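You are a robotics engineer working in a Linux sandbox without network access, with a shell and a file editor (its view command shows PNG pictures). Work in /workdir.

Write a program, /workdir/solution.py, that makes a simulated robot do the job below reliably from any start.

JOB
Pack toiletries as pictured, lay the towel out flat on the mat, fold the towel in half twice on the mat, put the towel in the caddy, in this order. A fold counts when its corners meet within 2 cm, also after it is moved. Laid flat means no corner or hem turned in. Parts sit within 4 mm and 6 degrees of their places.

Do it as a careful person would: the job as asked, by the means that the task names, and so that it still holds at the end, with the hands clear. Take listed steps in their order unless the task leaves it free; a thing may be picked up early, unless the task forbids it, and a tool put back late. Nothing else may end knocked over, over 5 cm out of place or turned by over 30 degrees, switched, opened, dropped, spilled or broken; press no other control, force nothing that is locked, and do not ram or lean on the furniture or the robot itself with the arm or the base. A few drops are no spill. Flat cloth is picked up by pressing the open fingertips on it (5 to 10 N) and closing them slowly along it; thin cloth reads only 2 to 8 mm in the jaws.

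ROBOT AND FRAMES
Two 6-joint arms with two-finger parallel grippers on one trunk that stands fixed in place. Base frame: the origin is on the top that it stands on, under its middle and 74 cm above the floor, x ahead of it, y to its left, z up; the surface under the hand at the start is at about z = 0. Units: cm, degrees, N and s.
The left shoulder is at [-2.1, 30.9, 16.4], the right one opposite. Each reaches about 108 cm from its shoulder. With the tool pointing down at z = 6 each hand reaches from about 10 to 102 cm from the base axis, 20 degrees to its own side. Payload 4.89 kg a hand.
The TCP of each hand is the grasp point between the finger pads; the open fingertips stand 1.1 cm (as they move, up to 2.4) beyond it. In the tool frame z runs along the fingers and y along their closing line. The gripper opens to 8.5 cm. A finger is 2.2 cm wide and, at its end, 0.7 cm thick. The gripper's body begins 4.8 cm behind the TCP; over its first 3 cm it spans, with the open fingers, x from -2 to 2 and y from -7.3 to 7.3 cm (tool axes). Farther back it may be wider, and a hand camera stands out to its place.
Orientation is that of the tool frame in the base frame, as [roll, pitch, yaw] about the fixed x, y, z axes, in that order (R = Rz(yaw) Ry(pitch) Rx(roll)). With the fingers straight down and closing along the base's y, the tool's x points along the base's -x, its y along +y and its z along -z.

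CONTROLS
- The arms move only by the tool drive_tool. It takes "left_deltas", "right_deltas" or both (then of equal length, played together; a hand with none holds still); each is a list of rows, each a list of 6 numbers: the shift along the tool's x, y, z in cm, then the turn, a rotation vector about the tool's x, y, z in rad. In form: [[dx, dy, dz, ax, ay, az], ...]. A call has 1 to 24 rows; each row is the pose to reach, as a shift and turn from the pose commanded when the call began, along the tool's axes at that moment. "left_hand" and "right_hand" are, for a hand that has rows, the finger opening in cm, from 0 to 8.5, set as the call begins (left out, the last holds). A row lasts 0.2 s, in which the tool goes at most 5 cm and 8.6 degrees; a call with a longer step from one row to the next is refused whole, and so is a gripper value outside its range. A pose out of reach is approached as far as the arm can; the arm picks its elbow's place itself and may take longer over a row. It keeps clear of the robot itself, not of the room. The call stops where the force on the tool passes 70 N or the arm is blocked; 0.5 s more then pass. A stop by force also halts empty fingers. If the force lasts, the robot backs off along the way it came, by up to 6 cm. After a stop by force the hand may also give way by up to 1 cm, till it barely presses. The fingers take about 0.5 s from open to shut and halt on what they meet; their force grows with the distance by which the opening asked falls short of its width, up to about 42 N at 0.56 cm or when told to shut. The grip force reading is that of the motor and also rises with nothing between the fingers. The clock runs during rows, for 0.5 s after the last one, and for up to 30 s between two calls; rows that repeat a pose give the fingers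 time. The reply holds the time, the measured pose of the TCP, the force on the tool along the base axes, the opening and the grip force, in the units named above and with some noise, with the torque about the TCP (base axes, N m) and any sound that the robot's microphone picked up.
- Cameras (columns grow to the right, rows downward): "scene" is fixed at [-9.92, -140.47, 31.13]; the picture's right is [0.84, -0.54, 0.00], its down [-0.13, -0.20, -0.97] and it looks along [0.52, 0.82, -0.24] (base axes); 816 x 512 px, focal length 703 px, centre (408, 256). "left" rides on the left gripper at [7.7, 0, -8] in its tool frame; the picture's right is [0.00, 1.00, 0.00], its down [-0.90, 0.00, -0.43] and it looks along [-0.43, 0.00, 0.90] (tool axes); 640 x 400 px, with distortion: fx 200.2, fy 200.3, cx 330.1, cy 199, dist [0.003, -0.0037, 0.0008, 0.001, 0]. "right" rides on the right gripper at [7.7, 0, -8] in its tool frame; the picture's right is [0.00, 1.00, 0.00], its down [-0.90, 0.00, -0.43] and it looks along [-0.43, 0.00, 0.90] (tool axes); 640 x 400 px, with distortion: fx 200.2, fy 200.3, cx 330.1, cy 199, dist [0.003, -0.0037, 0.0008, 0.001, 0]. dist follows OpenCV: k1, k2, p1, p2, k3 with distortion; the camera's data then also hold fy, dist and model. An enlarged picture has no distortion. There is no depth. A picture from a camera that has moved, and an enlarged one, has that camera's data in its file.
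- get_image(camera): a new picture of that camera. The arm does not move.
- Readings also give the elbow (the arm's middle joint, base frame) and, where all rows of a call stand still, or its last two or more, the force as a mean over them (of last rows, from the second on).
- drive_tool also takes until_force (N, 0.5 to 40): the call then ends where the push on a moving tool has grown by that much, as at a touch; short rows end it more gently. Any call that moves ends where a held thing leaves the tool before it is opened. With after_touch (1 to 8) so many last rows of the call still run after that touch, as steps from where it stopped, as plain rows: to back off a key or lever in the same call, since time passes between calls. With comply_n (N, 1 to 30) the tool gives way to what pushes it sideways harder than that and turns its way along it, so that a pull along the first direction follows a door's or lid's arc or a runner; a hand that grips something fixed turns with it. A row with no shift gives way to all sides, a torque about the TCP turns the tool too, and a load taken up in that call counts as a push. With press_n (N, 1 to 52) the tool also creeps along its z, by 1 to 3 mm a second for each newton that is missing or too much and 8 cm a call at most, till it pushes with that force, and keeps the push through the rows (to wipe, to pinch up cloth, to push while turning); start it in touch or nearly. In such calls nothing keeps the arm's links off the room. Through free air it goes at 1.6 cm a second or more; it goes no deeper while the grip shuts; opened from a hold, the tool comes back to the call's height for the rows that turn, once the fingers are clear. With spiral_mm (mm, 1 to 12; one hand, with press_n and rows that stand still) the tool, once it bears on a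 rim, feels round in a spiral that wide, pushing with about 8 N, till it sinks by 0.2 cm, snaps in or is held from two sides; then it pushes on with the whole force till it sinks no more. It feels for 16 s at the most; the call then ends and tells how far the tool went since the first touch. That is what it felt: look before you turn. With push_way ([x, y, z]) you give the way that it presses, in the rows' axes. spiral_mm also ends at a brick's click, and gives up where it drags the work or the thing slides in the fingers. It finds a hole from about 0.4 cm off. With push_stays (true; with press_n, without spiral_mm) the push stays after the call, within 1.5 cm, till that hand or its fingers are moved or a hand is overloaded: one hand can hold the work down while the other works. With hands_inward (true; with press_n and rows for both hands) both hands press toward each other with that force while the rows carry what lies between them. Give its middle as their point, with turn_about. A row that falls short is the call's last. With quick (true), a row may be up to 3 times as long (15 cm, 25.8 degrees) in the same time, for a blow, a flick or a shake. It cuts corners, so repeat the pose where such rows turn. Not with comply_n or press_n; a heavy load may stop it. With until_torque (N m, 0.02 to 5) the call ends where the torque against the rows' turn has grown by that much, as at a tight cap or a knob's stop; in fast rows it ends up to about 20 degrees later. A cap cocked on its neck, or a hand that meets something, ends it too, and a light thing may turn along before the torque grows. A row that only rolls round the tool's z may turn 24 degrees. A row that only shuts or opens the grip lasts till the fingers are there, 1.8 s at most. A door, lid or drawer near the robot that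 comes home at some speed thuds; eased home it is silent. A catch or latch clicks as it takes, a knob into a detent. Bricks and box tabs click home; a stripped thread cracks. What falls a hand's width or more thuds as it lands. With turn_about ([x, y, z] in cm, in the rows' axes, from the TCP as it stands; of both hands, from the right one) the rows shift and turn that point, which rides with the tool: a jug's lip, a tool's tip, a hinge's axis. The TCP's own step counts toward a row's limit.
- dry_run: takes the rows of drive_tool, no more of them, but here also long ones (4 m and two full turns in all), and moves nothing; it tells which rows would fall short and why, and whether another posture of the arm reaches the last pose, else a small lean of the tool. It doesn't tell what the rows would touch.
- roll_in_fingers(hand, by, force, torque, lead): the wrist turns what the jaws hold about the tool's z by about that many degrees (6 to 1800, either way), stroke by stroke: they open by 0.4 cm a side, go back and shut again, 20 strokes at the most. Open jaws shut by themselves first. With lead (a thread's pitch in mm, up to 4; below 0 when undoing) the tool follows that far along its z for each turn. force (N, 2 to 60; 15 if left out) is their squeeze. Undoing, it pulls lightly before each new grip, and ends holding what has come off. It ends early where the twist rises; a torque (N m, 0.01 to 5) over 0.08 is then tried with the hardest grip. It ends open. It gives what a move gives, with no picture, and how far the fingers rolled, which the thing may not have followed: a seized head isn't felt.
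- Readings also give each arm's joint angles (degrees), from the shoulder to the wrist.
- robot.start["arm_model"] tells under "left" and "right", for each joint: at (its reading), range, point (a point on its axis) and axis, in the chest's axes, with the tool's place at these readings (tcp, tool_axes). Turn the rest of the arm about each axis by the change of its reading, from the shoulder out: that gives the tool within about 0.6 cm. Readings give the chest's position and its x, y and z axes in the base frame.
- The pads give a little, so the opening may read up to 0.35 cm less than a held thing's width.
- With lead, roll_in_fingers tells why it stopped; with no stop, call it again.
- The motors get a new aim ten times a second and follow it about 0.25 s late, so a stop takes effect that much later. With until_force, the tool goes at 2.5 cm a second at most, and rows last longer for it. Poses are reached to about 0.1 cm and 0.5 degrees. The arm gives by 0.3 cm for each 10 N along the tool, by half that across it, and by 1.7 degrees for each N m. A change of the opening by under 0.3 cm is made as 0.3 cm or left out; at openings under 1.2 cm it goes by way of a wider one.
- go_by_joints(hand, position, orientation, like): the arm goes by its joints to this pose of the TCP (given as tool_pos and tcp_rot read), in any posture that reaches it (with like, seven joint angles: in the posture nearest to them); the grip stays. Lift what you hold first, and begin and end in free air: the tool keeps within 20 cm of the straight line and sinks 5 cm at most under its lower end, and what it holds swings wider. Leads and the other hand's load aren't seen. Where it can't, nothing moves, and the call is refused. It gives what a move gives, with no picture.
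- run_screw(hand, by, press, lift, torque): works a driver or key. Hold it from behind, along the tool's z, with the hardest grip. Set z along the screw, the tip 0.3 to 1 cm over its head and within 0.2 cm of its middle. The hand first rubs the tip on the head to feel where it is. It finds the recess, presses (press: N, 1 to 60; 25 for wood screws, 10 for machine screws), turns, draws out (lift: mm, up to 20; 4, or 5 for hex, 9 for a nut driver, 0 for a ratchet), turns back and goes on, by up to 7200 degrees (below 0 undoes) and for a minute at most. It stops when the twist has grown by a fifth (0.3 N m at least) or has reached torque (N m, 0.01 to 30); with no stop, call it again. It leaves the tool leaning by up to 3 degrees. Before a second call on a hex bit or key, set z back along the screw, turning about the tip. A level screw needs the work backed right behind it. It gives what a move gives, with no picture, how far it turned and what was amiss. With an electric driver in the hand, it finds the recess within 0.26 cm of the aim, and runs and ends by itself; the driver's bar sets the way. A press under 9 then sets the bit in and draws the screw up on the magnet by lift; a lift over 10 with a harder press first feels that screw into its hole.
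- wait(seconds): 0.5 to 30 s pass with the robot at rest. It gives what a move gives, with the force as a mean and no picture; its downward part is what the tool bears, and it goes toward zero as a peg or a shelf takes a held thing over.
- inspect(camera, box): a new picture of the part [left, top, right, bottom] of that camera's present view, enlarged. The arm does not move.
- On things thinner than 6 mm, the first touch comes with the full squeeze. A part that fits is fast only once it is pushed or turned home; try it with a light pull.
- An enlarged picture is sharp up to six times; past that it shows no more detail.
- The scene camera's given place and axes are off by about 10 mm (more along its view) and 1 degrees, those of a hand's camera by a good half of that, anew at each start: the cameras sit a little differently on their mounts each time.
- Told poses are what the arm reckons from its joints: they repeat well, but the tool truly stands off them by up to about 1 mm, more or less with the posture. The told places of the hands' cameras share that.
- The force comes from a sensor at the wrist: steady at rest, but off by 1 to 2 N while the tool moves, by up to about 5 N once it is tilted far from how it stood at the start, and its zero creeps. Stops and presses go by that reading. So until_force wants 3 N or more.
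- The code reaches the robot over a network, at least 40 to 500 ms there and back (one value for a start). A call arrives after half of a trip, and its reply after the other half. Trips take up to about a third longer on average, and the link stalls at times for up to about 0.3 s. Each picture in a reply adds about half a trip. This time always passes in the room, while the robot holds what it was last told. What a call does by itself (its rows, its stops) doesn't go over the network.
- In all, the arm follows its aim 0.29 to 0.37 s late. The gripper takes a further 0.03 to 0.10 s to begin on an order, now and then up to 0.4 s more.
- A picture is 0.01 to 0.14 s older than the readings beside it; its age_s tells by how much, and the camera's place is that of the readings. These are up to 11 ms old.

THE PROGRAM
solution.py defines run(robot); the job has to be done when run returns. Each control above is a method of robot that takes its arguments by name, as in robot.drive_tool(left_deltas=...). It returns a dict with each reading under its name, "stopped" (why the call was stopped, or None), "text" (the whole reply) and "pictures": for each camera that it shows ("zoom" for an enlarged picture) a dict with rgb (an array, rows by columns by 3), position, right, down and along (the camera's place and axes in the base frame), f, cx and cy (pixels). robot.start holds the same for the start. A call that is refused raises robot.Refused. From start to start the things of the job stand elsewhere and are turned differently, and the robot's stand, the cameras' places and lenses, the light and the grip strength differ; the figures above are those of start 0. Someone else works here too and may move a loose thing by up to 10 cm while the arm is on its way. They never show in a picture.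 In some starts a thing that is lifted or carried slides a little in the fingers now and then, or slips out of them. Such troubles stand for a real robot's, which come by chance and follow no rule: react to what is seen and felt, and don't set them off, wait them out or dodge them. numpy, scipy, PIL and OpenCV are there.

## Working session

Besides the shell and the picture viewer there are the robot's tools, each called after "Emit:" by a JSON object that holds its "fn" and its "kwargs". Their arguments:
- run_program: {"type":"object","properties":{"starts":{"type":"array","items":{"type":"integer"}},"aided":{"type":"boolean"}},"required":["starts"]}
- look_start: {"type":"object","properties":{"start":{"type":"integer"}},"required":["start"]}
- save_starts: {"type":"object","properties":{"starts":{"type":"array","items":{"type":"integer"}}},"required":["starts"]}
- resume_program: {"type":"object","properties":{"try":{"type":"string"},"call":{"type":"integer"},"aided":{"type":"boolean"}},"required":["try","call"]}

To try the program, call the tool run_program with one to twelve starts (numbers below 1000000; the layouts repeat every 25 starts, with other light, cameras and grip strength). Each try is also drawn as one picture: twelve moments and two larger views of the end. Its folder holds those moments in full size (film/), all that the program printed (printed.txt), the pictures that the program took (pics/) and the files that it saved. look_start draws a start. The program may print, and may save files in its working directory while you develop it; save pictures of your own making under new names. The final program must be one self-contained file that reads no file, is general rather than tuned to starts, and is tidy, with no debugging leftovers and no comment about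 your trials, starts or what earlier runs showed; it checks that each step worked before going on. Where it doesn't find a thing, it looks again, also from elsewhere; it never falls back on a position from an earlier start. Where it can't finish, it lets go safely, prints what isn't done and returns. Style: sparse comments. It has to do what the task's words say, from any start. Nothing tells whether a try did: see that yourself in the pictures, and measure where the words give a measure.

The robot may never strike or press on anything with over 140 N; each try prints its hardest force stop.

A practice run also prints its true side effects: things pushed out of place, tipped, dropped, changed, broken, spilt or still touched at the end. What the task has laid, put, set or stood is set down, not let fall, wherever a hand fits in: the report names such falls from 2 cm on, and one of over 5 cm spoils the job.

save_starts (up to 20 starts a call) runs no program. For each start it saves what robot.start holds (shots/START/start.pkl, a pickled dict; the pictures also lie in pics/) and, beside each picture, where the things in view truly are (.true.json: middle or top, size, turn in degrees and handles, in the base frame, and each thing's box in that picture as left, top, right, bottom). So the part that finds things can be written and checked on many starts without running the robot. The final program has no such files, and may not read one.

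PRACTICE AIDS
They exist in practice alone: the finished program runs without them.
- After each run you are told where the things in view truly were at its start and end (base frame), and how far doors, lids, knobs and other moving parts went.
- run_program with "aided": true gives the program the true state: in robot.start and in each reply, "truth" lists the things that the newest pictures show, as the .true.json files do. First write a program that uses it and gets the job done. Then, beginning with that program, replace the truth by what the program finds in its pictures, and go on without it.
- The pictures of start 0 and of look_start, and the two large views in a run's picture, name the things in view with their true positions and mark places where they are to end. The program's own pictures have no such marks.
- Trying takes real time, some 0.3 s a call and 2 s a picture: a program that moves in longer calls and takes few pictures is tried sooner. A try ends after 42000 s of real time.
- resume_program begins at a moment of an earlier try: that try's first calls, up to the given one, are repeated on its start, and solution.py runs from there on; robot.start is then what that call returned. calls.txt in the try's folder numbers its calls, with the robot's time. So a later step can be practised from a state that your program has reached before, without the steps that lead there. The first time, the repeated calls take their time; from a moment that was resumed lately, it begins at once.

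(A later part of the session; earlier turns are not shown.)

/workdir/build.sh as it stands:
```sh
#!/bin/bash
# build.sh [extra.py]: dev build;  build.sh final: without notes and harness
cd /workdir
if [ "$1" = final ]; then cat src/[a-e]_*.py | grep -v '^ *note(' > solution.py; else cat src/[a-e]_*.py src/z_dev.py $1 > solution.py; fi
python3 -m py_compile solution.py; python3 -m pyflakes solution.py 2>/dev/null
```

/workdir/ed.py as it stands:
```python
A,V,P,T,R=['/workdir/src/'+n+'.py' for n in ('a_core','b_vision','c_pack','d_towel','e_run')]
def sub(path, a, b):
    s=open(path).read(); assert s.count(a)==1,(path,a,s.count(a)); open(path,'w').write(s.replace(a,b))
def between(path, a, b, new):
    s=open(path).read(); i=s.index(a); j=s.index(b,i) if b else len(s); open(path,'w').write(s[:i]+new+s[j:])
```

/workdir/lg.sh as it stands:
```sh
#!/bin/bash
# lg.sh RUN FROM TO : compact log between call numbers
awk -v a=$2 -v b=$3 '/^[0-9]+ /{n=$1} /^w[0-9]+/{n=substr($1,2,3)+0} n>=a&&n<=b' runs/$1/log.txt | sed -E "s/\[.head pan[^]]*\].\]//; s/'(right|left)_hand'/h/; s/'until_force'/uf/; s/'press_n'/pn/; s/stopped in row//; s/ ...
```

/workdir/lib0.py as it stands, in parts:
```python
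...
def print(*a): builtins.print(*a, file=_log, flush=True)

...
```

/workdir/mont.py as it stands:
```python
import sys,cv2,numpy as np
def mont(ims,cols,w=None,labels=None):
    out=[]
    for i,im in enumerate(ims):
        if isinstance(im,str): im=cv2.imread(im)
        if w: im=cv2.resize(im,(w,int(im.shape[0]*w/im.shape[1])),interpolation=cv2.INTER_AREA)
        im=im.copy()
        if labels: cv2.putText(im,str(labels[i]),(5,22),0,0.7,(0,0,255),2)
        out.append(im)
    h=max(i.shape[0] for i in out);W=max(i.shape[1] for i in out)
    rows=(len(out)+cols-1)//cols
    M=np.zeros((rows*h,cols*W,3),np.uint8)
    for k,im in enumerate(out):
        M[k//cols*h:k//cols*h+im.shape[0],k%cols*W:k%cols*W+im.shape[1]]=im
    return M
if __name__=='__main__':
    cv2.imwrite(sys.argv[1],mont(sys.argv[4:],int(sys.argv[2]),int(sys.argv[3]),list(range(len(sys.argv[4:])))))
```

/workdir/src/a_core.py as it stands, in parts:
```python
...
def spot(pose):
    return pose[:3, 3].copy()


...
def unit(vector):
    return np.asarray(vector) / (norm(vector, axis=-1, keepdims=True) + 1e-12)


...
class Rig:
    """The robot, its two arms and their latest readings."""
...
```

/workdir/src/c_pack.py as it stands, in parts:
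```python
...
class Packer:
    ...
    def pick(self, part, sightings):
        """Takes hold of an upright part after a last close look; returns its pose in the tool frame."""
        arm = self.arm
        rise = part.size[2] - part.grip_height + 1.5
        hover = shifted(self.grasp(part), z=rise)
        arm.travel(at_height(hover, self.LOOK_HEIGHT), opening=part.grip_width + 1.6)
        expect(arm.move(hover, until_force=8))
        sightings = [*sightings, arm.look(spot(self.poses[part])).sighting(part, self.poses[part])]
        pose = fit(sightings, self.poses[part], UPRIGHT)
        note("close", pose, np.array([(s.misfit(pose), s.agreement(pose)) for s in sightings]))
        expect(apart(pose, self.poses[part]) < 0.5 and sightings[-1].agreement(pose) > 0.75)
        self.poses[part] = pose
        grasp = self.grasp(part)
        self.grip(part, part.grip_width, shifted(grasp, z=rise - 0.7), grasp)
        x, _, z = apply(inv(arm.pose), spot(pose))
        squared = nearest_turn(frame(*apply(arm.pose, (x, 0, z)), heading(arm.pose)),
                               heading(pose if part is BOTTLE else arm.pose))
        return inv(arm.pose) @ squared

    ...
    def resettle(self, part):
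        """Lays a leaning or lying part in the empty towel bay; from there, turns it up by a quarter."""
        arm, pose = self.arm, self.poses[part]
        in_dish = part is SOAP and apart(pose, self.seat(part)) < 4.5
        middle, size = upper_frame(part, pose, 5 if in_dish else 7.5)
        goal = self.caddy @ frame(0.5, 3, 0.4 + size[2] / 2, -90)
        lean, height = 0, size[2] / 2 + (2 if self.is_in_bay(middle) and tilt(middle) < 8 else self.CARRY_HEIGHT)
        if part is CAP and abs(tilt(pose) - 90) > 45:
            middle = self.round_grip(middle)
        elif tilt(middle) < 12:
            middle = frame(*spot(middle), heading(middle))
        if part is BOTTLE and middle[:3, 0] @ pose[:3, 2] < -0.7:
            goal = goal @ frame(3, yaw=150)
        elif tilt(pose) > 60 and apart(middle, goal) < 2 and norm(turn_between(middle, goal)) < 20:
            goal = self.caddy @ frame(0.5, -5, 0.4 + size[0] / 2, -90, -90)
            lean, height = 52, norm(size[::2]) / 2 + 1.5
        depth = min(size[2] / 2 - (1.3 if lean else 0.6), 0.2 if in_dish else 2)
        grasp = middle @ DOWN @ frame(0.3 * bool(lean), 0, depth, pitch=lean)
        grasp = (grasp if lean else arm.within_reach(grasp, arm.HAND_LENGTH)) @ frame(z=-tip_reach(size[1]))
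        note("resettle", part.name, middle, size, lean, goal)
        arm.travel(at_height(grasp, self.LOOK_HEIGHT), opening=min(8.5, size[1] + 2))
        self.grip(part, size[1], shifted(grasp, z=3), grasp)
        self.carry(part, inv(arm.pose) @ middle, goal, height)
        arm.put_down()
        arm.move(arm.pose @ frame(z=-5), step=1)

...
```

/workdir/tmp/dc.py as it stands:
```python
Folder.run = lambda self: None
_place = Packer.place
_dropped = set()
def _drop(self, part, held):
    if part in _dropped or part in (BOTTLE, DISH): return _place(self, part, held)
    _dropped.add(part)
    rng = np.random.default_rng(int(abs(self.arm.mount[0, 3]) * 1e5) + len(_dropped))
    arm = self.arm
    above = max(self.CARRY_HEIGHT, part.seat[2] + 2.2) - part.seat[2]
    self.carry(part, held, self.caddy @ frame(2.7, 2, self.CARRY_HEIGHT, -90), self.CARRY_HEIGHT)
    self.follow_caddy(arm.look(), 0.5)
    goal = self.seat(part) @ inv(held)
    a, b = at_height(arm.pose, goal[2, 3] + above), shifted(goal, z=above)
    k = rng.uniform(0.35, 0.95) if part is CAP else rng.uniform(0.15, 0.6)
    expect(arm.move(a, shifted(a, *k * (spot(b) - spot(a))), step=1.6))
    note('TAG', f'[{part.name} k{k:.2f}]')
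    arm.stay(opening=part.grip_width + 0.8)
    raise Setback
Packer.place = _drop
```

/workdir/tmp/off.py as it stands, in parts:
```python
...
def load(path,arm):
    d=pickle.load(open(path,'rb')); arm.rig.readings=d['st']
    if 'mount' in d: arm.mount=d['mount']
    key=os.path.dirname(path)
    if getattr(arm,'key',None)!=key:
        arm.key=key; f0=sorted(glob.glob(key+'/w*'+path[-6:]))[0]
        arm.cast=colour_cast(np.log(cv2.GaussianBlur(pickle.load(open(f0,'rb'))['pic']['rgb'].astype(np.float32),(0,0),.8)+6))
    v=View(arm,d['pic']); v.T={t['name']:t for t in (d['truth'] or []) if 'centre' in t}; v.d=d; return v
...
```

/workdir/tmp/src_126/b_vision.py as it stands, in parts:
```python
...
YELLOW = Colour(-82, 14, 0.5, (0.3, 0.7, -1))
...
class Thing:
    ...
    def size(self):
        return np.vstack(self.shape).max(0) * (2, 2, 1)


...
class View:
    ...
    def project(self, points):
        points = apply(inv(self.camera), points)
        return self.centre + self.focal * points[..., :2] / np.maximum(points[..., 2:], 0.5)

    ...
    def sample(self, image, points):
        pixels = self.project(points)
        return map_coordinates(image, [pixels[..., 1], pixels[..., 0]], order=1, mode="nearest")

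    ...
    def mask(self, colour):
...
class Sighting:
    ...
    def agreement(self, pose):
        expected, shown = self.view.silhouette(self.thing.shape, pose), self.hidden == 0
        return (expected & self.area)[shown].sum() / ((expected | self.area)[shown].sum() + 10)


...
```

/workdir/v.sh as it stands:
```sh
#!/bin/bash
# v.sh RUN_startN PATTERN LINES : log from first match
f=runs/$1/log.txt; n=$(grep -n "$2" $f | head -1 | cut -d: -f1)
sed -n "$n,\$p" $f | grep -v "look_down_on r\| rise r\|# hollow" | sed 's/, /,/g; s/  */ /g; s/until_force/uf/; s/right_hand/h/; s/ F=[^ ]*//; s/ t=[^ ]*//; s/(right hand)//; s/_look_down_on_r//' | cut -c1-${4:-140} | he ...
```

```bash
cd /workdir && python3 s2.py 128 | cut -c1-700; echo; ./v.sh 128_start307 "TAG .dish lid" 90 150 | grep -v "^w\|seated\| slide r" | head -50; echo ======;  ./v.sh 128_start513 "TAG .dish lid" 70 150 | grep -v "^w\|seated\| slide r" | head -36
```

```text
307: [soap k0.40] SB@44:_drop [dish lid k0.52] SB@79:_drop SB@93:pack SB@104:grip SB@115:grip SB@126:grip SB@137:grip SB@148:grip SB@159:grip SB@170:grip SB@181:grip SB@192:grip SB@203:grip SB@214:grip SB@225:grip SB@236:grip SB@247:grip SB@258:grip SB@269:grip SB@280:grip SB@291:grip # UNFINISHED the dish lid would not go into its place
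323: [soap k0.37] SB@43:_drop SB@57:pack SB@71:pack [dish lid k0.20] SB@106:_drop SB@121:make_room [shampoo cap k0.83] SB@179:_drop SB@193:pack SB@204:pick SB@216:pick SB@228:pick SB@240:pick SB@252:pick SB@264:pick SB@276:pick SB@288:pick SB@300:pick SB@312:pick SB@324:pick SB@336:pick SB@348:pick SB@360:pick SB@372:pick SB@384:pick SB@396:pick SB@408:pick # UNFINISHED the shampoo cap would not go into its place
503: [soap k0.17] SB@42:_drop SB@57:make_room [dish lid k0.19] SB@93:_drop SB@108:make_room [shampoo cap k0.45] SB@160:_drop SB@176:pack SB@192:pack SB@208:pack SB@224:pack
508: [soap k0.53] SB@42:_drop [dish lid k0.31] SB@77:_drop REACH@86 SB@91:pack [shampoo cap k0.37] SB@143:_drop SB@158:make_room
513: [soap k0.45] SB@42:_drop SB@56:pack SB@70:pack SB@87:make_room [dish lid k0.44] SB@122:_drop SB@135:grip SB@146:make_room SB@157:make_room SB@168:make_room SB@179:make_room SB@190:make_room SB@201:make_room SB@212:make_room SB@223:make_room SB@234:make_room SB@245:make_room SB@256:make_room SB@267:make_room SB@278:make_room SB@289:make_room SB@300:make_room SB@311:make_room SB@322:make_room SB@333:make_room # UNFINISHED the dish lid would not go into its place
515: [soap k0.41] SB@42:_drop SB@58:pack SB@72:pack [dish lid k0.37] SB@107:_drop SB@121:pack [shampoo cap k0.85] SB@178:_drop SB@193:make_room SB@210:make_room SB@226:pack SB@242:pack SB@258:pack SB@274:pack SB@290:pack SB@306:pack
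516: [soap k0.46] SB@42:_drop [dish lid k0.32] SB@77:_drop SB@91:pack [shampoo cap k0.91] SB@143:_drop
517: [soap k0.24] SB@42:_drop SB@57:make_room [dish lid k0.34] SB@92:_drop SB@106:pack [shampoo cap k0.59] SB@163:_drop SB@177:pack SB@193:pack

 # TAG [dish lid k0.52]
79 _drop r p=[44.09,-40.47,7.18] r=[179.7,0.1,91.0] o=6.77 g=0.0 {'h': 6.7} 
 = pink soap [49.1,-39.4,2.0] -88.0 180
 = soap dish lid [41.3,-40.4,3.5] -92.0 74
 # SETBACK _drop:raise Setback
 = soap dish lid [36.2,-40.2,1.5] -92.0 180
 # upright dish lid [ 36.18 -40.17 0.39 88.14] 0.29
 # agree 0.94
 # resettle dish lid [ 36.18 -40.17 1.36 -91.86] [8.62 5.82 1.95] 52 [ 36.8 -48.54 4.71 -89.12]
87 resettle r p=[36.11,-41.31,14.49] r=[179.9,-52.0,88.3] o=7.88 g=0.0 {'h': 7.8} 
88 grip r p=[36.15,-41.27,2.75] r=[179.9,-52.0,88.3] o=7.88 g=0.1 {'uf': 6} 
89 grip r p=[36.15,-41.28,2.76] r=[179.9,-52.0,88.3] o=5.83 g=26.5 {'h': 5.1} 
90 carry r p=[36.8,-47.11,7.03] r=[-179.9,38.2,90.9] o=5.83 g=26.4 
 = soap dish lid [36.9,-48.6,5.7] -88.0 92
91 put_down r p=[36.81,-47.1,6.13] r=[-179.9,38.1,90.9] o=5.83 g=26.5 {'uf': 4} STOP row 4 : touch 
 = soap dish lid [36.9,-48.6,4.8] -89.0 92
92 put_down r p=[36.81,-47.1,6.12] r=[-179.9,38.1,90.9] o=7.43 g=0.1 {'h': 7.4} 
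 = soap dish lid [36.8,-48.4,4.7] -89.0 90
93 resettle r p=[36.67,-44.04,10.04] r=[-179.9,38.2,90.9] o=7.43 g=0.1 
 = soap dish lid [36.8,-48.4,4.7] -11.0 90
 # SETBACK pack:raise Setback
 # upright dish lid [ 36.57 -50.28 0.15 -179.07] 3.95
 # other [ 36.75 -47.36 4.59 -89.33] 91.32 0.59
 # agree 0.92
 # resettle dish lid [ 36.77 -48.33 4.57 -89.33] [1.95 5.82 8.62] 0 [ 36.68 -40.56 4.71 -89.12]
101 resettle r p=[36.74,-48.28,14.43] r=[-179.9,-0.2,90.6] o=7.85 g=0.0 {'h': 7.8} 
102 grip r p=[36.78,-48.37,4.56] r=[-179.9,-0.2,90.6] o=7.88 g=0.6 {'uf': 6} 
 = soap dish lid [36.8,-48.4,4.7] -88.0 90
103 grip r p=[36.78,-48.38,4.6] r=[-179.9,-0.1,90.6] o=7.79 g=37.4 {'h': 5.1} 
 = soap dish lid [36.8,-48.4,4.7] 168.0 90
104 grip r p=[36.76,-48.37,4.46] r=[-179.8,-0.1,90.6] o=8.35 g=0.1 {'h': 8.3} 
 = soap dish lid [36.8,-48.4,4.7] -11.0 90
 # SETBACK grip:raise Setback
 # upright dish lid [ 36.35 -50.21 0.87 1.27] 4.07
 # other [ 36.74 -47.37 4.6 -89.47] 91.26 0.58
 # agree 0.91
 # resettle dish lid [ 36.74 -48.35 4.58 -89.47] [1.95 5.82 8.62] 0 [ 36.69 -40.55 4.71 -89.12]
112 resettle r p=[36.77,-48.37,14.44] r=[-179.9,-0.1,90.6] o=7.85 g=0.0 {'h': 7.8} 
113 grip r p=[36.79,-48.4,4.54] r=[179.7,0.2,90.6] o=7.88 g=0.7 {'uf': 6} 
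 = soap dish lid [36.8,-48.4,4.7] -71.0 90
114 grip r p=[36.82,-48.46,4.78] r=[179.6,0.3,90.6] o=7.49 g=38.2 {'h': 5.1} 
 = soap dish lid [36.9,-48.5,4.7] -66.0 90
115 grip r p=[36.8,-48.45,4.78] r=[179.6,0.3,90.6] o=8.32 g=0.1 {'h': 8.3} 
 = soap dish lid [36.9,-48.5,4.7] -38.0 90
 # SETBACK grip:raise Setback
 # upright dish lid [ 36.34 -50.18 1.35 1.53] 3.82
 # other [ 36.84 -47.37 4.71 -89.32] 91.06 0.63
 # agree 0.91
 # resettle dish lid [ 36.85 -48.35 4.69 -89.32] [1.95 5.82 8.62] 0 [ 36.68 -40.55 4.71 -89.11]
123 resettle r p=[36.94,-48.33,14.45] r=[-179.9,0.2,90.6] o=7.85 g=0.0 {'h': 7.8} 
======
 # TAG [dish lid k0.44]
122 _drop r p=[41.28,-88.98,7.17] r=[179.7,0.0,94.7] o=6.79 g=0.1 {'h': 6.7} 
 = soap dish lid [40.4,-89.0,3.1] -85.0 39
 # SETBACK _drop:raise Setback
 # upright dish lid [ 40.88 -88.76 2.7 87.64] 4.75
 # other [ 40.15 -88.69 3.87 -85.39] 140.51 3.74
 # agree 0.73
 # upright dish lid [ 41.86 -88.82 2.18 94.35] 4.38
 # other [ 40.09 -89.06 4.4 -89.33] 141.35 2.12
 # agree 0.84
 # resettle dish lid [ 40.69 -88.99 3.63 -89.33] [8.62 5.82 1.95] 0 [ 34.65 -89.23 1.37 -85.63]
132 resettle r p=[39.77,-89.21,14.49] r=[141.5,-2.6,93.2] o=7.87 g=0.1 {'h': 7.8} 
133 grip r p=[39.78,-89.08,4.71] r=[141.5,-2.6,92.8] o=7.87 g=0.0 {'uf': 6} 
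 = caddy [34.5,-92.2,1.6] -85.0 0
 = pink soap [46.9,-87.5,2.0] 94.0 180
 = soap dish lid [38.6,-89.2,3.3] -87.0 90
134 grip r p=[39.78,-89.08,4.7] r=[141.5,-2.6,92.8] o=5.08 g=0.0 {'h': 5.1} 
 = soap dish lid [40.1,-89.1,3.3] -87.0 90
135 grip r p=[39.78,-89.08,4.7] r=[141.5,-2.6,92.8] o=8.4 g=0.1 {'h': 8.3} 
 # SETBACK grip:raise Setback
 # upright dish lid [ 41.16 -90.21 -1.42 92.59] 4.58
 # other [ 41.11 -89.07 3.61 132.85] 91.43 1.57
 # agree 0.80
 # upright dish lid [ 40.6 -89.75 1.58 92.58] 5.30
 # other [ 39.03 -89.16 3.18 90.67] 88.01 1.79
 # agree 0.58
 # resettle dish lid [ 40.14 -89.11 3.59 -87.37] [8.62 1.95 5.82] 0 [ 34.68 -89.23 3.31 -85.63]
145 resettle r p=[40.03,-89.03,14.49] r=[179.8,0.0,92.3] o=3.97 g=0.0 {'h': 4.0} 
 # blocked [-1. -0.05]
 # SETBACK make_room:raise Setback
 # upright dish lid [ 41.2 -90.11 -1.49 92.43] 4.73
 # other [ 41.14 -89.07 3.57 119.09] 91.99 1.60
 # agree 0.81
 # upright dish lid [ 39.8 -89.93 0.05 92.59] 5.26
 # other [ 40.74 -89.14 3.45 -87.58] 80.01 1.69
 # agree 0.72
```

```bash
cd /workdir && ./lg.sh 128_start323 186 217 170; ls runs/128_start323/pics | sed -n 1,200p | grep "^20[0-9]\|^19[0-9]"; cat crop.py
```

```text
w186_look_down_on_r
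 # upright shampoo cap [ 45.92 -48.03 2.61 -108.16] 0.81
 # other [ 45.92 -47.99 2.68 -125.1 ] 1.73 0.76
 # agree 0.86
 # hollow shampoo cap 0.36
 # resettle shampoo cap [ 45.92 -48.03 3.4 -19.87] [2.54 2.54 1.58] 0 [ 36.59 -40.08 1.19 -91. ]
187 resettle r t=335.9 p=[45.47,-47.81,14.49] r=[-179.9,14.9,160.2] F=[0.9,0.1,0.9] o=4.6 g=0.1 {h: 4.5} 
188 grip r t=340.4 p=[45.31,-47.79,5.44] r=[-179.9,14.9,160.1] F=[1.3,-0.2,0.9] o=4.6 g=0.0 {uf: 6} 
189 grip r t=342.3 p=[45.31,-47.78,5.45] r=[-179.9,14.9,160.1] F=[1.5,0.0,1.0] o=2.55 g=41.6 {h: 1.8} 
 = caddy [36.0,-43.4,1.6] -91.0 0
 = soap dish [48.9,-39.7,1.3] -91.0 0
 = pink soap [48.8,-39.7,2.0] 89.0 180
 = travel shampoo [48.6,-49.5,5.1] -91.0 0
 = soap dish lid [48.9,-39.7,2.6] -91.0 0
 = shampoo cap [45.9,-48.0,3.7] 77.0 0
190 carry r t=345.8 p=[36.69,-40.0,7.47] r=[88.7] F=[0.7,-0.2,0.1] o=2.55 g=40.8 
 = shampoo cap [36.7,-40.1,5.6] 5.0 15
191 put_down r t=348.9 p=[36.72,-40.0,3.46] r=[88.7] F=[-0.2,0.1,0.4] o=2.55 g=41.0 {uf: 4} STOP row 13 (right hand): touch 
 = pink soap [48.9,-39.7,2.0] 89.0 180
 = shampoo cap [36.7,-40.1,1.6] 5.0 14
192 put_down r t=349.9 p=[36.72,-40.0,3.46] r=[88.7] F=[0.0,0.1,0.0] o=4.16 g=0.0 {h: 4.2} 
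 = shampoo cap [36.8,-39.8,1.3] 4.0 0
193 resettle r t=352.0 p=[36.7,-39.97,8.44] r=[88.7] F=[-0.2,0.2,-0.2] o=4.16 g=0.1 
 # SETBACK pack:raise Setback
194 rise r t=353.7 p=[36.7,-40.05,14.46] r=[88.7] F=[-0.2,0.1,-0.6] o=4.16 g=0.1 
195 look_down_on r t=356.0 p=[48.71,-54.71,14.51] r=[90.2] F=[-0.2,0.2,0.5] o=4.16 g=0.0 
w196_look_down_on_r
 # seated shampoo cap [0. 0. 0.] [0. 0. 0.] 0.00 5.00 [ 36.03 -43.36 0. -1.5 ]
197 look_down_on r t=358.3 p=[36.63,-45.8,14.55] r=[90.2] F=[0.3,0.1,0.1] o=4.16 g=0.1 
w198_look_down_on_r
199 look_down_on r t=360.4 p=[43.84,-38.43,14.51] r=[89.6] F=[0.1,-0.1,0.2] o=4.16 g=0.1 
w200_look_down_on_r
 # upright shampoo cap [ 36.79 -39.73 0.45 -177.2 ] 1.40
 # other [ 36.51 -40.07 0.46 108.03] 20.50 1.30
 # agree 0.71
201 look_down_on r t=362.9 p=[30.98,-38.51,14.4] r=[90.1] F=[0.3,0.3,0.1] o=4.16 g=0.1 
w202_look_down_on_r
 # upright shampoo cap [ 36.77 -39.74 0.51 179.26] 1.33
 # other [ 36.94 -39.96 0.44 -92.13] 12.51 1.16
 # agree 0.73
 # hollow shampoo cap 0.21
203 pick r t=365.1 p=[36.82,-39.71,14.56] r=[90.1] F=[-0.3,0.3,0.3] o=4.16 g=0.0 {h: 4.2} 
204 pick r t=369.4 p=[36.72,-39.77,5.9] r=[90.1] F=[-0.1,0.0,0.6] o=4.16 g=0.0 {uf: 8} 
w205_pick_r
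 # close [ 36.77 -39.74 0.45 175.14] [[0.46 0.91] [1.7 0.73] [1.75 0.74]]
 # SETBACK pick:expect(apart(pose,self.poses[part]) < 0.5 and sig
206 rise r t=371.4 p=[36.73,-39.76,14.51] r=[90.1] F=[-0.3,0.2,-0.7] o=4.16 g=0.1 
207 look_down_on r t=373.9 p=[48.65,-55.15,14.45] r=[90.1] F=[-0.4,0.8,0.2] o=4.16 g=0.1 
w208_look_down_on_r
 # seated shampoo cap [0. 0. 0.] [0. 0. 0.] 0.00 5.00 [ 36.05 -43.35 0. -1.5 ]
209 look_down_on r t=376.4 p=[36.78,-45.37,14.52] r=[-179.7,0.1,89.7] F=[0.1,0.4,0.6] o=4.16 g=0.0 
w210_look_down_on_r
211 look_down_on r t=378.4 p=[43.78,-38.5,14.58] r=[90.1] F=[-0.2,0.3,0.3] o=4.16 g=0.0 
w212_look_down_on_r
 # upright shampoo cap [ 36.79 -39.74 0.48 -176.7 ] 1.38
 # other [ 36.54 -40.12 0.49 83.76] 21.07 1.25
 # agree 0.72
213 look_down_on r t=381.0 p=[31.07,-38.5,14.44] r=[90.1] F=[0.3,0.3,0.0] o=4.16 g=0.1 
w214_look_down_on_r
 # upright shampoo cap [ 36.77 -39.75 0.48 -90.64] 1.33
 # other [ 36.94 -40. 0.41 90.55] 13.26 1.11
 # agree 0.74
 # hollow shampoo cap 0.24
215 pick r t=383.1 p=[36.7,-39.77,14.45] r=[179.7,0.3,89.7] F=[0.0,0.2,0.0] o=4.16 g=0.1 {h: 4.2} 
216 pick r t=387.4 p=[36.75,-39.69,5.96] r=[90.2] F=[0.2,0.1,0.5] o=4.16 g=0.0 {uf: 8} 
w217_pick_r
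 # close [ 36.77 -39.76 0.4 -98.74] [[0.51 0.91] [1.68 0.75] [1.75 0.74]]
 # SETBACK pick:expect(apart(pose,self.poses[part]) < 0.5 and sig
191_zoom.json
191_zoom.png
198_zoom.json
198_zoom.png
201_zoom.json
201_zoom.png
203_zoom.json
203_zoom.png
206_zoom.json
206_zoom.png
# crop.py cols name... : top-down rectified crops of saved views (RUN_startN/wNNN) around the mat -> tmp/m.jpg
import sys
exec(open('/workdir/tmp/off.py').read())
rig=Rig(Fake); ims=[]; names=[]
for a in sys.argv[2:]:
    r,s,n=a.split(':')
    for f in sorted(glob.glob(f'/workdir/runs/{r}_start{s}/w{n}*.pkl')+glob.glob(f'/workdir/runs/{r}_start{s}_*/w{n}*.pkl')):
        v=load(f,rig.left if f.endswith('l.pkl') else rig.right); c=np.array(v.T['towel']['centre'])
        g=np.stack(np.meshgrid(np.arange(17,-17,-.1),np.arange(27,-27,-.1),[0],indexing='ij'),-1)[:,:,0]+c
        im=np.dstack([v.sample(v.rgb[...,k],g) for k in (2,1,0)]).astype(np.uint8).copy()
        ims.append(im); names.append(f.split('start')[1][:-4])
cv2.imwrite('/workdir/tmp/m.jpg',mont(ims,int(sys.argv[1]),min(540,1600//int(sys.argv[1])),names)); print(len(ims))
```

```bash
cd /workdir && cat tmp/off.py | head -30; cat > tmp/t.py <<'EOF'
exec(open('/workdir/tmp/off.py').read())
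rig=Rig(Fake); ims=[]
for n in ('198','200','202','205'):
    f=glob.glob(f'/workdir/runs/128_start323/w{n}*.pkl')[0]
    v=load(f,rig.right); c=v.project(np.array([36.8,-39.8,1.3])).astype(int)
    sl=np.s_[max(0,c[1]-70):c[1]+70,c[0]-70:c[0]+70]
    im=v.rgb[...,::-1].astype(np.uint8).copy(); m=v.mask(YELLOW)
    im2=im.copy(); cs,_=cv2.findContours(m,cv2.RETR_LIST,cv2.CHAIN_APPROX_NONE); cv2.drawContours(im2,cs,-1,(0,0,255),1)
    ims+=[cv2.resize(im2[sl],(350,350),interpolation=cv2.INTER_NEAREST)]
    for z in (0.7,1.1,1.5):
        d=unit((spot(v.camera)-(36.8,-39.8,0))[:2])*1.27
        p=np.array([[36.78+d[0],-39.75+d[1],z]]); print(n,z,v.sample(v.hue,p),v.sample(v.saturation,p),[v.sample(v.rgb[...,k],p)[0].round() for k in range(3)])
cv2.imwrite('/workdir/tmp/m.jpg',np.hstack(ims))
EOF
python3 tmp/t.py
```

```text
import pickle,glob,time,sys,os
sys.path.insert(0,'/workdir')
for f in sorted(glob.glob('/workdir/src/[a-e]_*.py')): exec(compile(open(f).read(),f,'exec'))
from mont import mont
np.set_printoptions(precision=2,suppress=True,linewidth=200)
NAMES={CADDY:'caddy',DISH:'soap dish',SOAP:'pink soap',LID:'soap dish lid',BOTTLE:'travel shampoo',CAP:'shampoo cap'}
class Fake: start={}
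def load(path,arm):
    d=pickle.load(open(path,'rb')); arm.rig.readings=d['st']
    if 'mount' in d: arm.mount=d['mount']
    key=os.path.dirname(path)
    if getattr(arm,'key',None)!=key:
        arm.key=key; f0=sorted(glob.glob(key+'/w*'+path[-6:]))[0]
        arm.cast=colour_cast(np.log(cv2.GaussianBlur(pickle.load(open(f0,'rb'))['pic']['rgb'].astype(np.float32),(0,0),.8)+6))
    v=View(arm,d['pic']); v.T={t['name']:t for t in (d['truth'] or []) if 'centre' in t}; v.d=d; return v
def tpose(T,th):
    t=T[NAMES[th]]; return frame(*t['centre'][:2],t['foot_top_z'][0],t['yaw']+(90 if th is CADDY else 0))
def err(a,b): return np.r_[spot(a)-spot(b),wrap(heading(a)-heading(b),180)]
def draw(v,*masks):
    im=v.rgb[...,::-1].astype(np.uint8).copy()
    for m,c in zip(masks,[(0,0,255),(255,255,255),(0,255,255),(255,0,255)]*5):
        cv2.drawContours(im,cv2.findContours(m.astype(np.uint8),cv2.RETR_LIST,cv2.CHAIN_APPROX_NONE)[0],-1,c,1)
    return im
def note(*a): pass
198 0.7 [-86.44] [0.5] [np.float32(151.0), np.float32(140.0), np.float32(82.0)]
198 1.1 [-87.71] [0.45] [np.float32(150.0), np.float32(140.0), np.float32(87.0)]
198 1.5 [-89.12] [0.4] [np.float32(148.0), np.float32(141.0), np.float32(94.0)]
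200 0.7 [-101.5] [0.36] [np.float32(68.0), np.float32(71.0), np.float32(48.0)]
200 1.1 [-97.06] [0.44] [np.float32(73.0), np.float32(77.0), np.float32(50.0)]
200 1.5 [-92.32] [0.51] [np.float32(83.0), np.float32(84.0), np.float32(52.0)]
202 0.7 [-105.33] [0.26] [np.float32(69.0), np.float32(71.0), np.float32(54.0)]
202 1.1 [-94.73] [0.4] [np.float32(72.0), np.float32(74.0), np.float32(49.0)]
202 1.5 [-92.31] [0.45] [np.float32(76.0), np.float32(77.0), np.float32(51.0)]
205 0.7 [-94.57] [0.36] [np.float32(69.0), np.float32(70.0), np.float32(48.0)]
205 1.1 [-93.01] [0.38] [np.float32(75.0), np.float32(76.0), np.float32(53.0)]
205 1.5 [-92.81] [0.41] [np.float32(80.0), np.float32(81.0), np.float32(54.0)]
```

View /workdir/tmp/m.jpg

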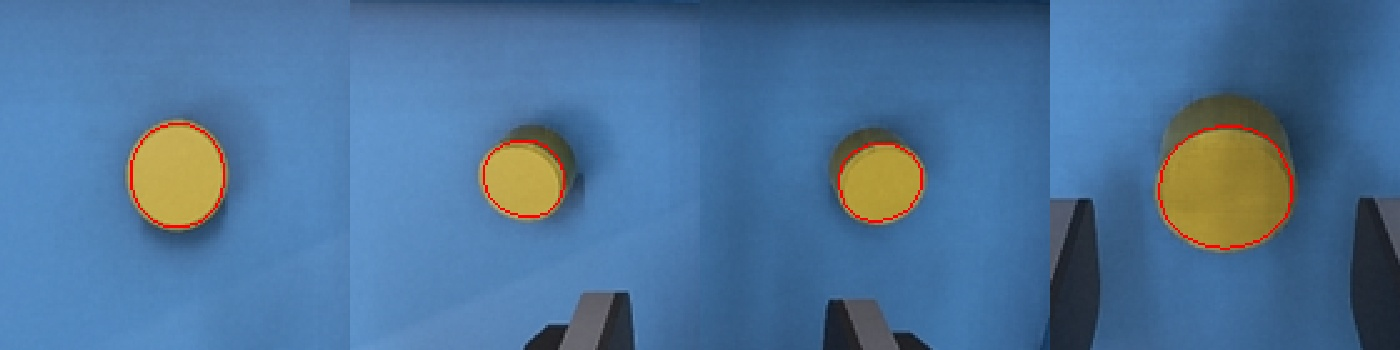

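```bash
cd /workdir && cat > tmp/t.py <<'EOF'
import glob,re,collections,numpy as np
D=collections.defaultdict(list); S=collections.defaultdict(list)
for f in glob.glob('runs/1[0-2][0-9]_*/log.txt'):
    part=None; L=open(f).read().split('\n')
    for i,l in enumerate(L):
        m=re.match(r'  # upright (\D+) \[',l)
        if m: part=m.group(1)
        if l.startswith('  # close '):
            a=float(re.findall(r'[-\d.]+',l)[-1]); D[part].append((a,f.split('/')[1]))
        m=re.match(r'  # seated (\D+) \[(.*?)\] \[(.*?)\] (\S+)',l)
        if m and np.hypot(*map(float,m.group(2).split()[:2]))<0.2 and float(m.group(4))>0.3: S[m.group(1)].append((float(m.group(4)),f.split('/')[1]))
for p,v in D.items(): v=sorted(set(v)); print(p,len(v),v[:7],'median',v[len(v)//2][0])
for p,v in S.items(): v=sorted(set(v)); print('seat',p,len(v),v[:5],'median',v[len(v)//2][0])
EOF
python3 tmp/t.py
```

```text
soap dish 104 [(0.95, '102_start64'), (0.96, '102_start64'), (0.96, '106_start302'), (0.96, '106_start314'), (0.96, '124_start508'), (0.96, '126_start307'), (0.96, '126_start323')] median 0.98
soap 97 [(0.91, '128_start517'), (0.92, '127_start519'), (0.93, '103_start44'), (0.93, '127_start34'), (0.93, '127_start508'), (0.93, '127_start519'), (0.93, '128_start517')] median 0.97
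dish lid 101 [(0.0, '107_start324'), (0.0, '122_start303'), (0.0, '127_start313'), (0.19, '102_start41'), (0.32, '102_start38'), (0.95, '102_start42'), (0.96, '127_start313')] median 0.98
shampoo 84 [(0.92, '102_start69'), (0.92, '103_start44'), (0.92, '121_start307'), (0.93, '102_start42'), (0.93, '102_start44'), (0.93, '102_start67'), (0.93, '103_start67')] median 0.95
shampoo cap 109 [(0.0, '121_start304'), (0.0, '125_start307'), (0.0, '126_start323'), (0.73, '128_start323'), (0.74, '128_start323'), (0.75, '128_start323'), (0.78, '127_start34')] median 0.91
seat soap dish 85 [(0.94, '126_start307'), (0.94, '128_start307'), (0.95, '102_start33'), (0.95, '102_start67'), (0.95, '102_start69')] median 0.96
seat soap 76 [(0.89, '127_start508'), (0.9, '102_start69'), (0.9, '103_start59'), (0.91, '102_start30'), (0.91, '102_start41')] median 0.96
seat dish lid 85 [(0.89, '121_start315'), (0.93, '102_start54'), (0.94, '102_start33'), (0.94, '102_start44'), (0.94, '102_start54')] median 0.99
seat shampoo 83 [(0.85, '102_start33'), (0.85, '102_start41'), (0.86, '102_start38'), (0.87, '102_start42'), (0.95, '100_start59')] median 0.97
seat shampoo cap 86 [(0.89, '107_start314'), (0.9, '102_start37'), (0.9, '103_start67'), (0.9, '106_start307'), (0.9, '106_start314')] median 0.93
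```

```bash
cd /workdir && cat > tmp/e.py <<'EOF'
from ed import *
sub(P, "sightings[-1].agreement(pose) > 0.75)", "sightings[-1].agreement(pose) > 0.6)")
sub(P, """        depth = min(size[2] / 2 - (1.3 if lean else 0.6), 0.2 if in_dish else 2)
""", """        half = size[2] / 2
        depth = min(half - 1.3, 2) if lean else min(half - 0.6, 2.4 - half, 0.2 if in_dish else 2)
""")
EOF
PYTHONPATH=. python3 tmp/e.py; ./build.sh tmp/dc.py; ./v.sh 128_start515 "TAG .shampoo cap" 150 150 | grep -v "^w\|seated\| slide r\|upright\|other\|agree\|put_down\|carry" | head -60
```

```text
 # TAG [shampoo cap k0.85]
178 _drop r p=[44.91,-97.91,13.81] r=[179.8,-0.2,90.2] o=3.4 g=0.1 {'h': 3.4} 
 = shampoo cap [38.7,-101.2,1.7] -80.0 90
 # SETBACK _drop:raise Setback
 # resettle shampoo cap [ 38.71 -100.87 2.15 13.23] [1.58 2.54 2.54] 0 [ 34.17 -90.4 1.67 -90. ]
188 resettle r p=[38.71,-100.94,14.49] r=[179.7,-0.2,-166.5] o=4.59 g=0.0 {'h': 4.5} 
 # blocked [-0.23 0.97]
 # slide [ 38.71 -100.87 2.15 13.23] 0.00 [ 37.32 -98.8 2.15 13.23]
 = shampoo cap [37.9,-100.0,1.9] -123.0 113
 # SETBACK make_room:raise Setback
 = shampoo cap [38.7,-99.4,1.7] -77.0 90
 # resettle shampoo cap [ 38.75 -99.34 1.73 13.15] [1.58 2.54 2.54] 0 [ 34.17 -90.38 1.67 -90. ]
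203 resettle r p=[38.73,-99.38,14.52] r=[-179.8,0.1,-166.7] o=4.52 g=0.0 {'h': 4.5} 
204 grip r p=[38.72,-99.28,4.75] r=[179.9,-0.4,-166.8] o=4.52 g=0.1 {'uf': 6} STOP row 4 : touch 
205 grip r p=[38.75,-99.33,4.71] r=[-179.7,-0.4,-166.8] o=4.55 g=0.0 {'press_n': 6} 
 # blocked [-0.23 0.97]
 # slide [ 38.75 -99.34 1.73 13.15] 0.00 [ 37.12 -97.44 1.73 13.15]
 = shampoo cap [38.7,-99.5,1.7] -77.0 90
 = shampoo cap [37.7,-98.4,1.9] 122.0 113
 # SETBACK make_room:raise Setback
 = shampoo cap [37.9,-96.0,1.7] 106.0 90
 # resettle shampoo cap [ 38.02 -95.93 1.64 15.69] [1.58 2.54 2.54] 0 [ 34.17 -90.41 1.67 -90.01]
220 resettle r p=[38.05,-95.95,14.5] r=[-180.0,0.0,-164.2] o=4.59 g=0.1 {'h': 4.5} 
221 grip r p=[37.97,-95.89,3.25] r=[179.9,0.0,-164.3] o=4.59 g=0.0 {'uf': 6} 
222 grip r p=[37.98,-95.89,3.25] r=[179.9,0.0,-164.3] o=2.61 g=31.2 {'h': 1.8} 
 = shampoo cap [37.9,-95.9,1.7] 106.0 90
 = shampoo cap [34.3,-90.3,3.3] 0.0 90
 = shampoo cap [34.3,-90.3,1.7] 0.0 90
 = shampoo cap [33.7,-90.3,1.7] 0.0 90
226 resettle r p=[34.26,-90.38,8.24] r=[179.9,0.1,90.1] o=4.16 g=0.0 
 # SETBACK pack:raise Setback
 # resettle shampoo cap [ 33.68 -90.29 1.7 -89.72] [1.58 2.54 2.54] 52 [ 34.17 -98.4 1.19 -90. ]
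236 resettle r p=[33.68,-91.71,14.46] r=[179.9,-52.2,90.3] o=4.55 g=0.1 {'h': 4.5} 
237 grip r p=[33.7,-91.81,3.2] r=[179.9,-52.1,90.3] o=4.55 g=0.0 {'uf': 6} 
238 grip r p=[33.7,-91.81,3.2] r=[179.9,-52.1,90.3] o=2.61 g=31.2 {'h': 1.8} 
 = shampoo cap [34.2,-98.5,3.0] -28.0 180
 = soap dish [46.4,-89.7,1.2] -90.0 0
 = travel shampoo [46.3,-99.2,5.0] -90.0 0
 = shampoo cap [34.2,-98.5,1.4] -28.0 180
 = soap dish [46.4,-89.7,1.3] -90.0 0
 = travel shampoo [46.3,-99.2,5.1] -90.0 0
 = shampoo cap [34.2,-98.5,1.3] -28.0 180
242 resettle r p=[34.23,-93.84,6.85] r=[-180.0,38.0,90.4] o=4.19 g=0.0 
 # SETBACK pack:raise Setback
 # resettle shampoo cap [ 34.26 -98.39 1.32 -90. ] [2.54 2.54 1.58] 0 [ 34.18 -90.4 1.19 -90. ]
252 resettle r p=[34.32,-98.38,14.53] r=[179.9,0.0,90.1] o=4.59 g=0.0 {'h': 4.5} 
253 grip r p=[34.2,-98.37,3.35] r=[179.9,0.0,90.1] o=4.59 g=0.1 {'uf': 6} 
254 grip r p=[34.2,-98.37,3.35] r=[179.9,0.0,90.1] o=2.61 g=31.7 {'h': 1.8} 
 = shampoo cap [34.2,-98.4,1.3] -28.0 180
 = shampoo cap [34.2,-90.5,2.8] -28.0 180
 = shampoo cap [34.2,-90.5,1.3] -28.0 180
258 resettle r p=[34.16,-90.4,8.33] r=[179.9,0.0,90.1] o=4.19 g=0.1 
 # SETBACK pack:raise Setback
 # resettle shampoo cap [ 34.19 -90.46 1.32 -90. ] [2.54 2.54 1.58] 52 [ 34.18 -98.39 1.67 -89.96]
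268 resettle r p=[34.2,-92.02,14.46] r=[-179.8,-51.9,89.4] o=4.59 g=0.1 {'h': 4.5} 
269 grip r p=[34.19,-91.95,3.24] r=[-179.8,-52.0,89.9] o=4.59 g=0.0 {'uf': 6} 
270 grip r p=[34.19,-91.96,3.25] r=[-179.8,-52.0,89.9] o=2.61 g=31.3 {'h': 1.8} 
 = shampoo cap [34.2,-98.4,3.1] 0.0 90
 = caddy [33.7,-93.6,1.6] -90.0 0
 = travel shampoo [46.3,-99.3,5.1] -90.0 0
```

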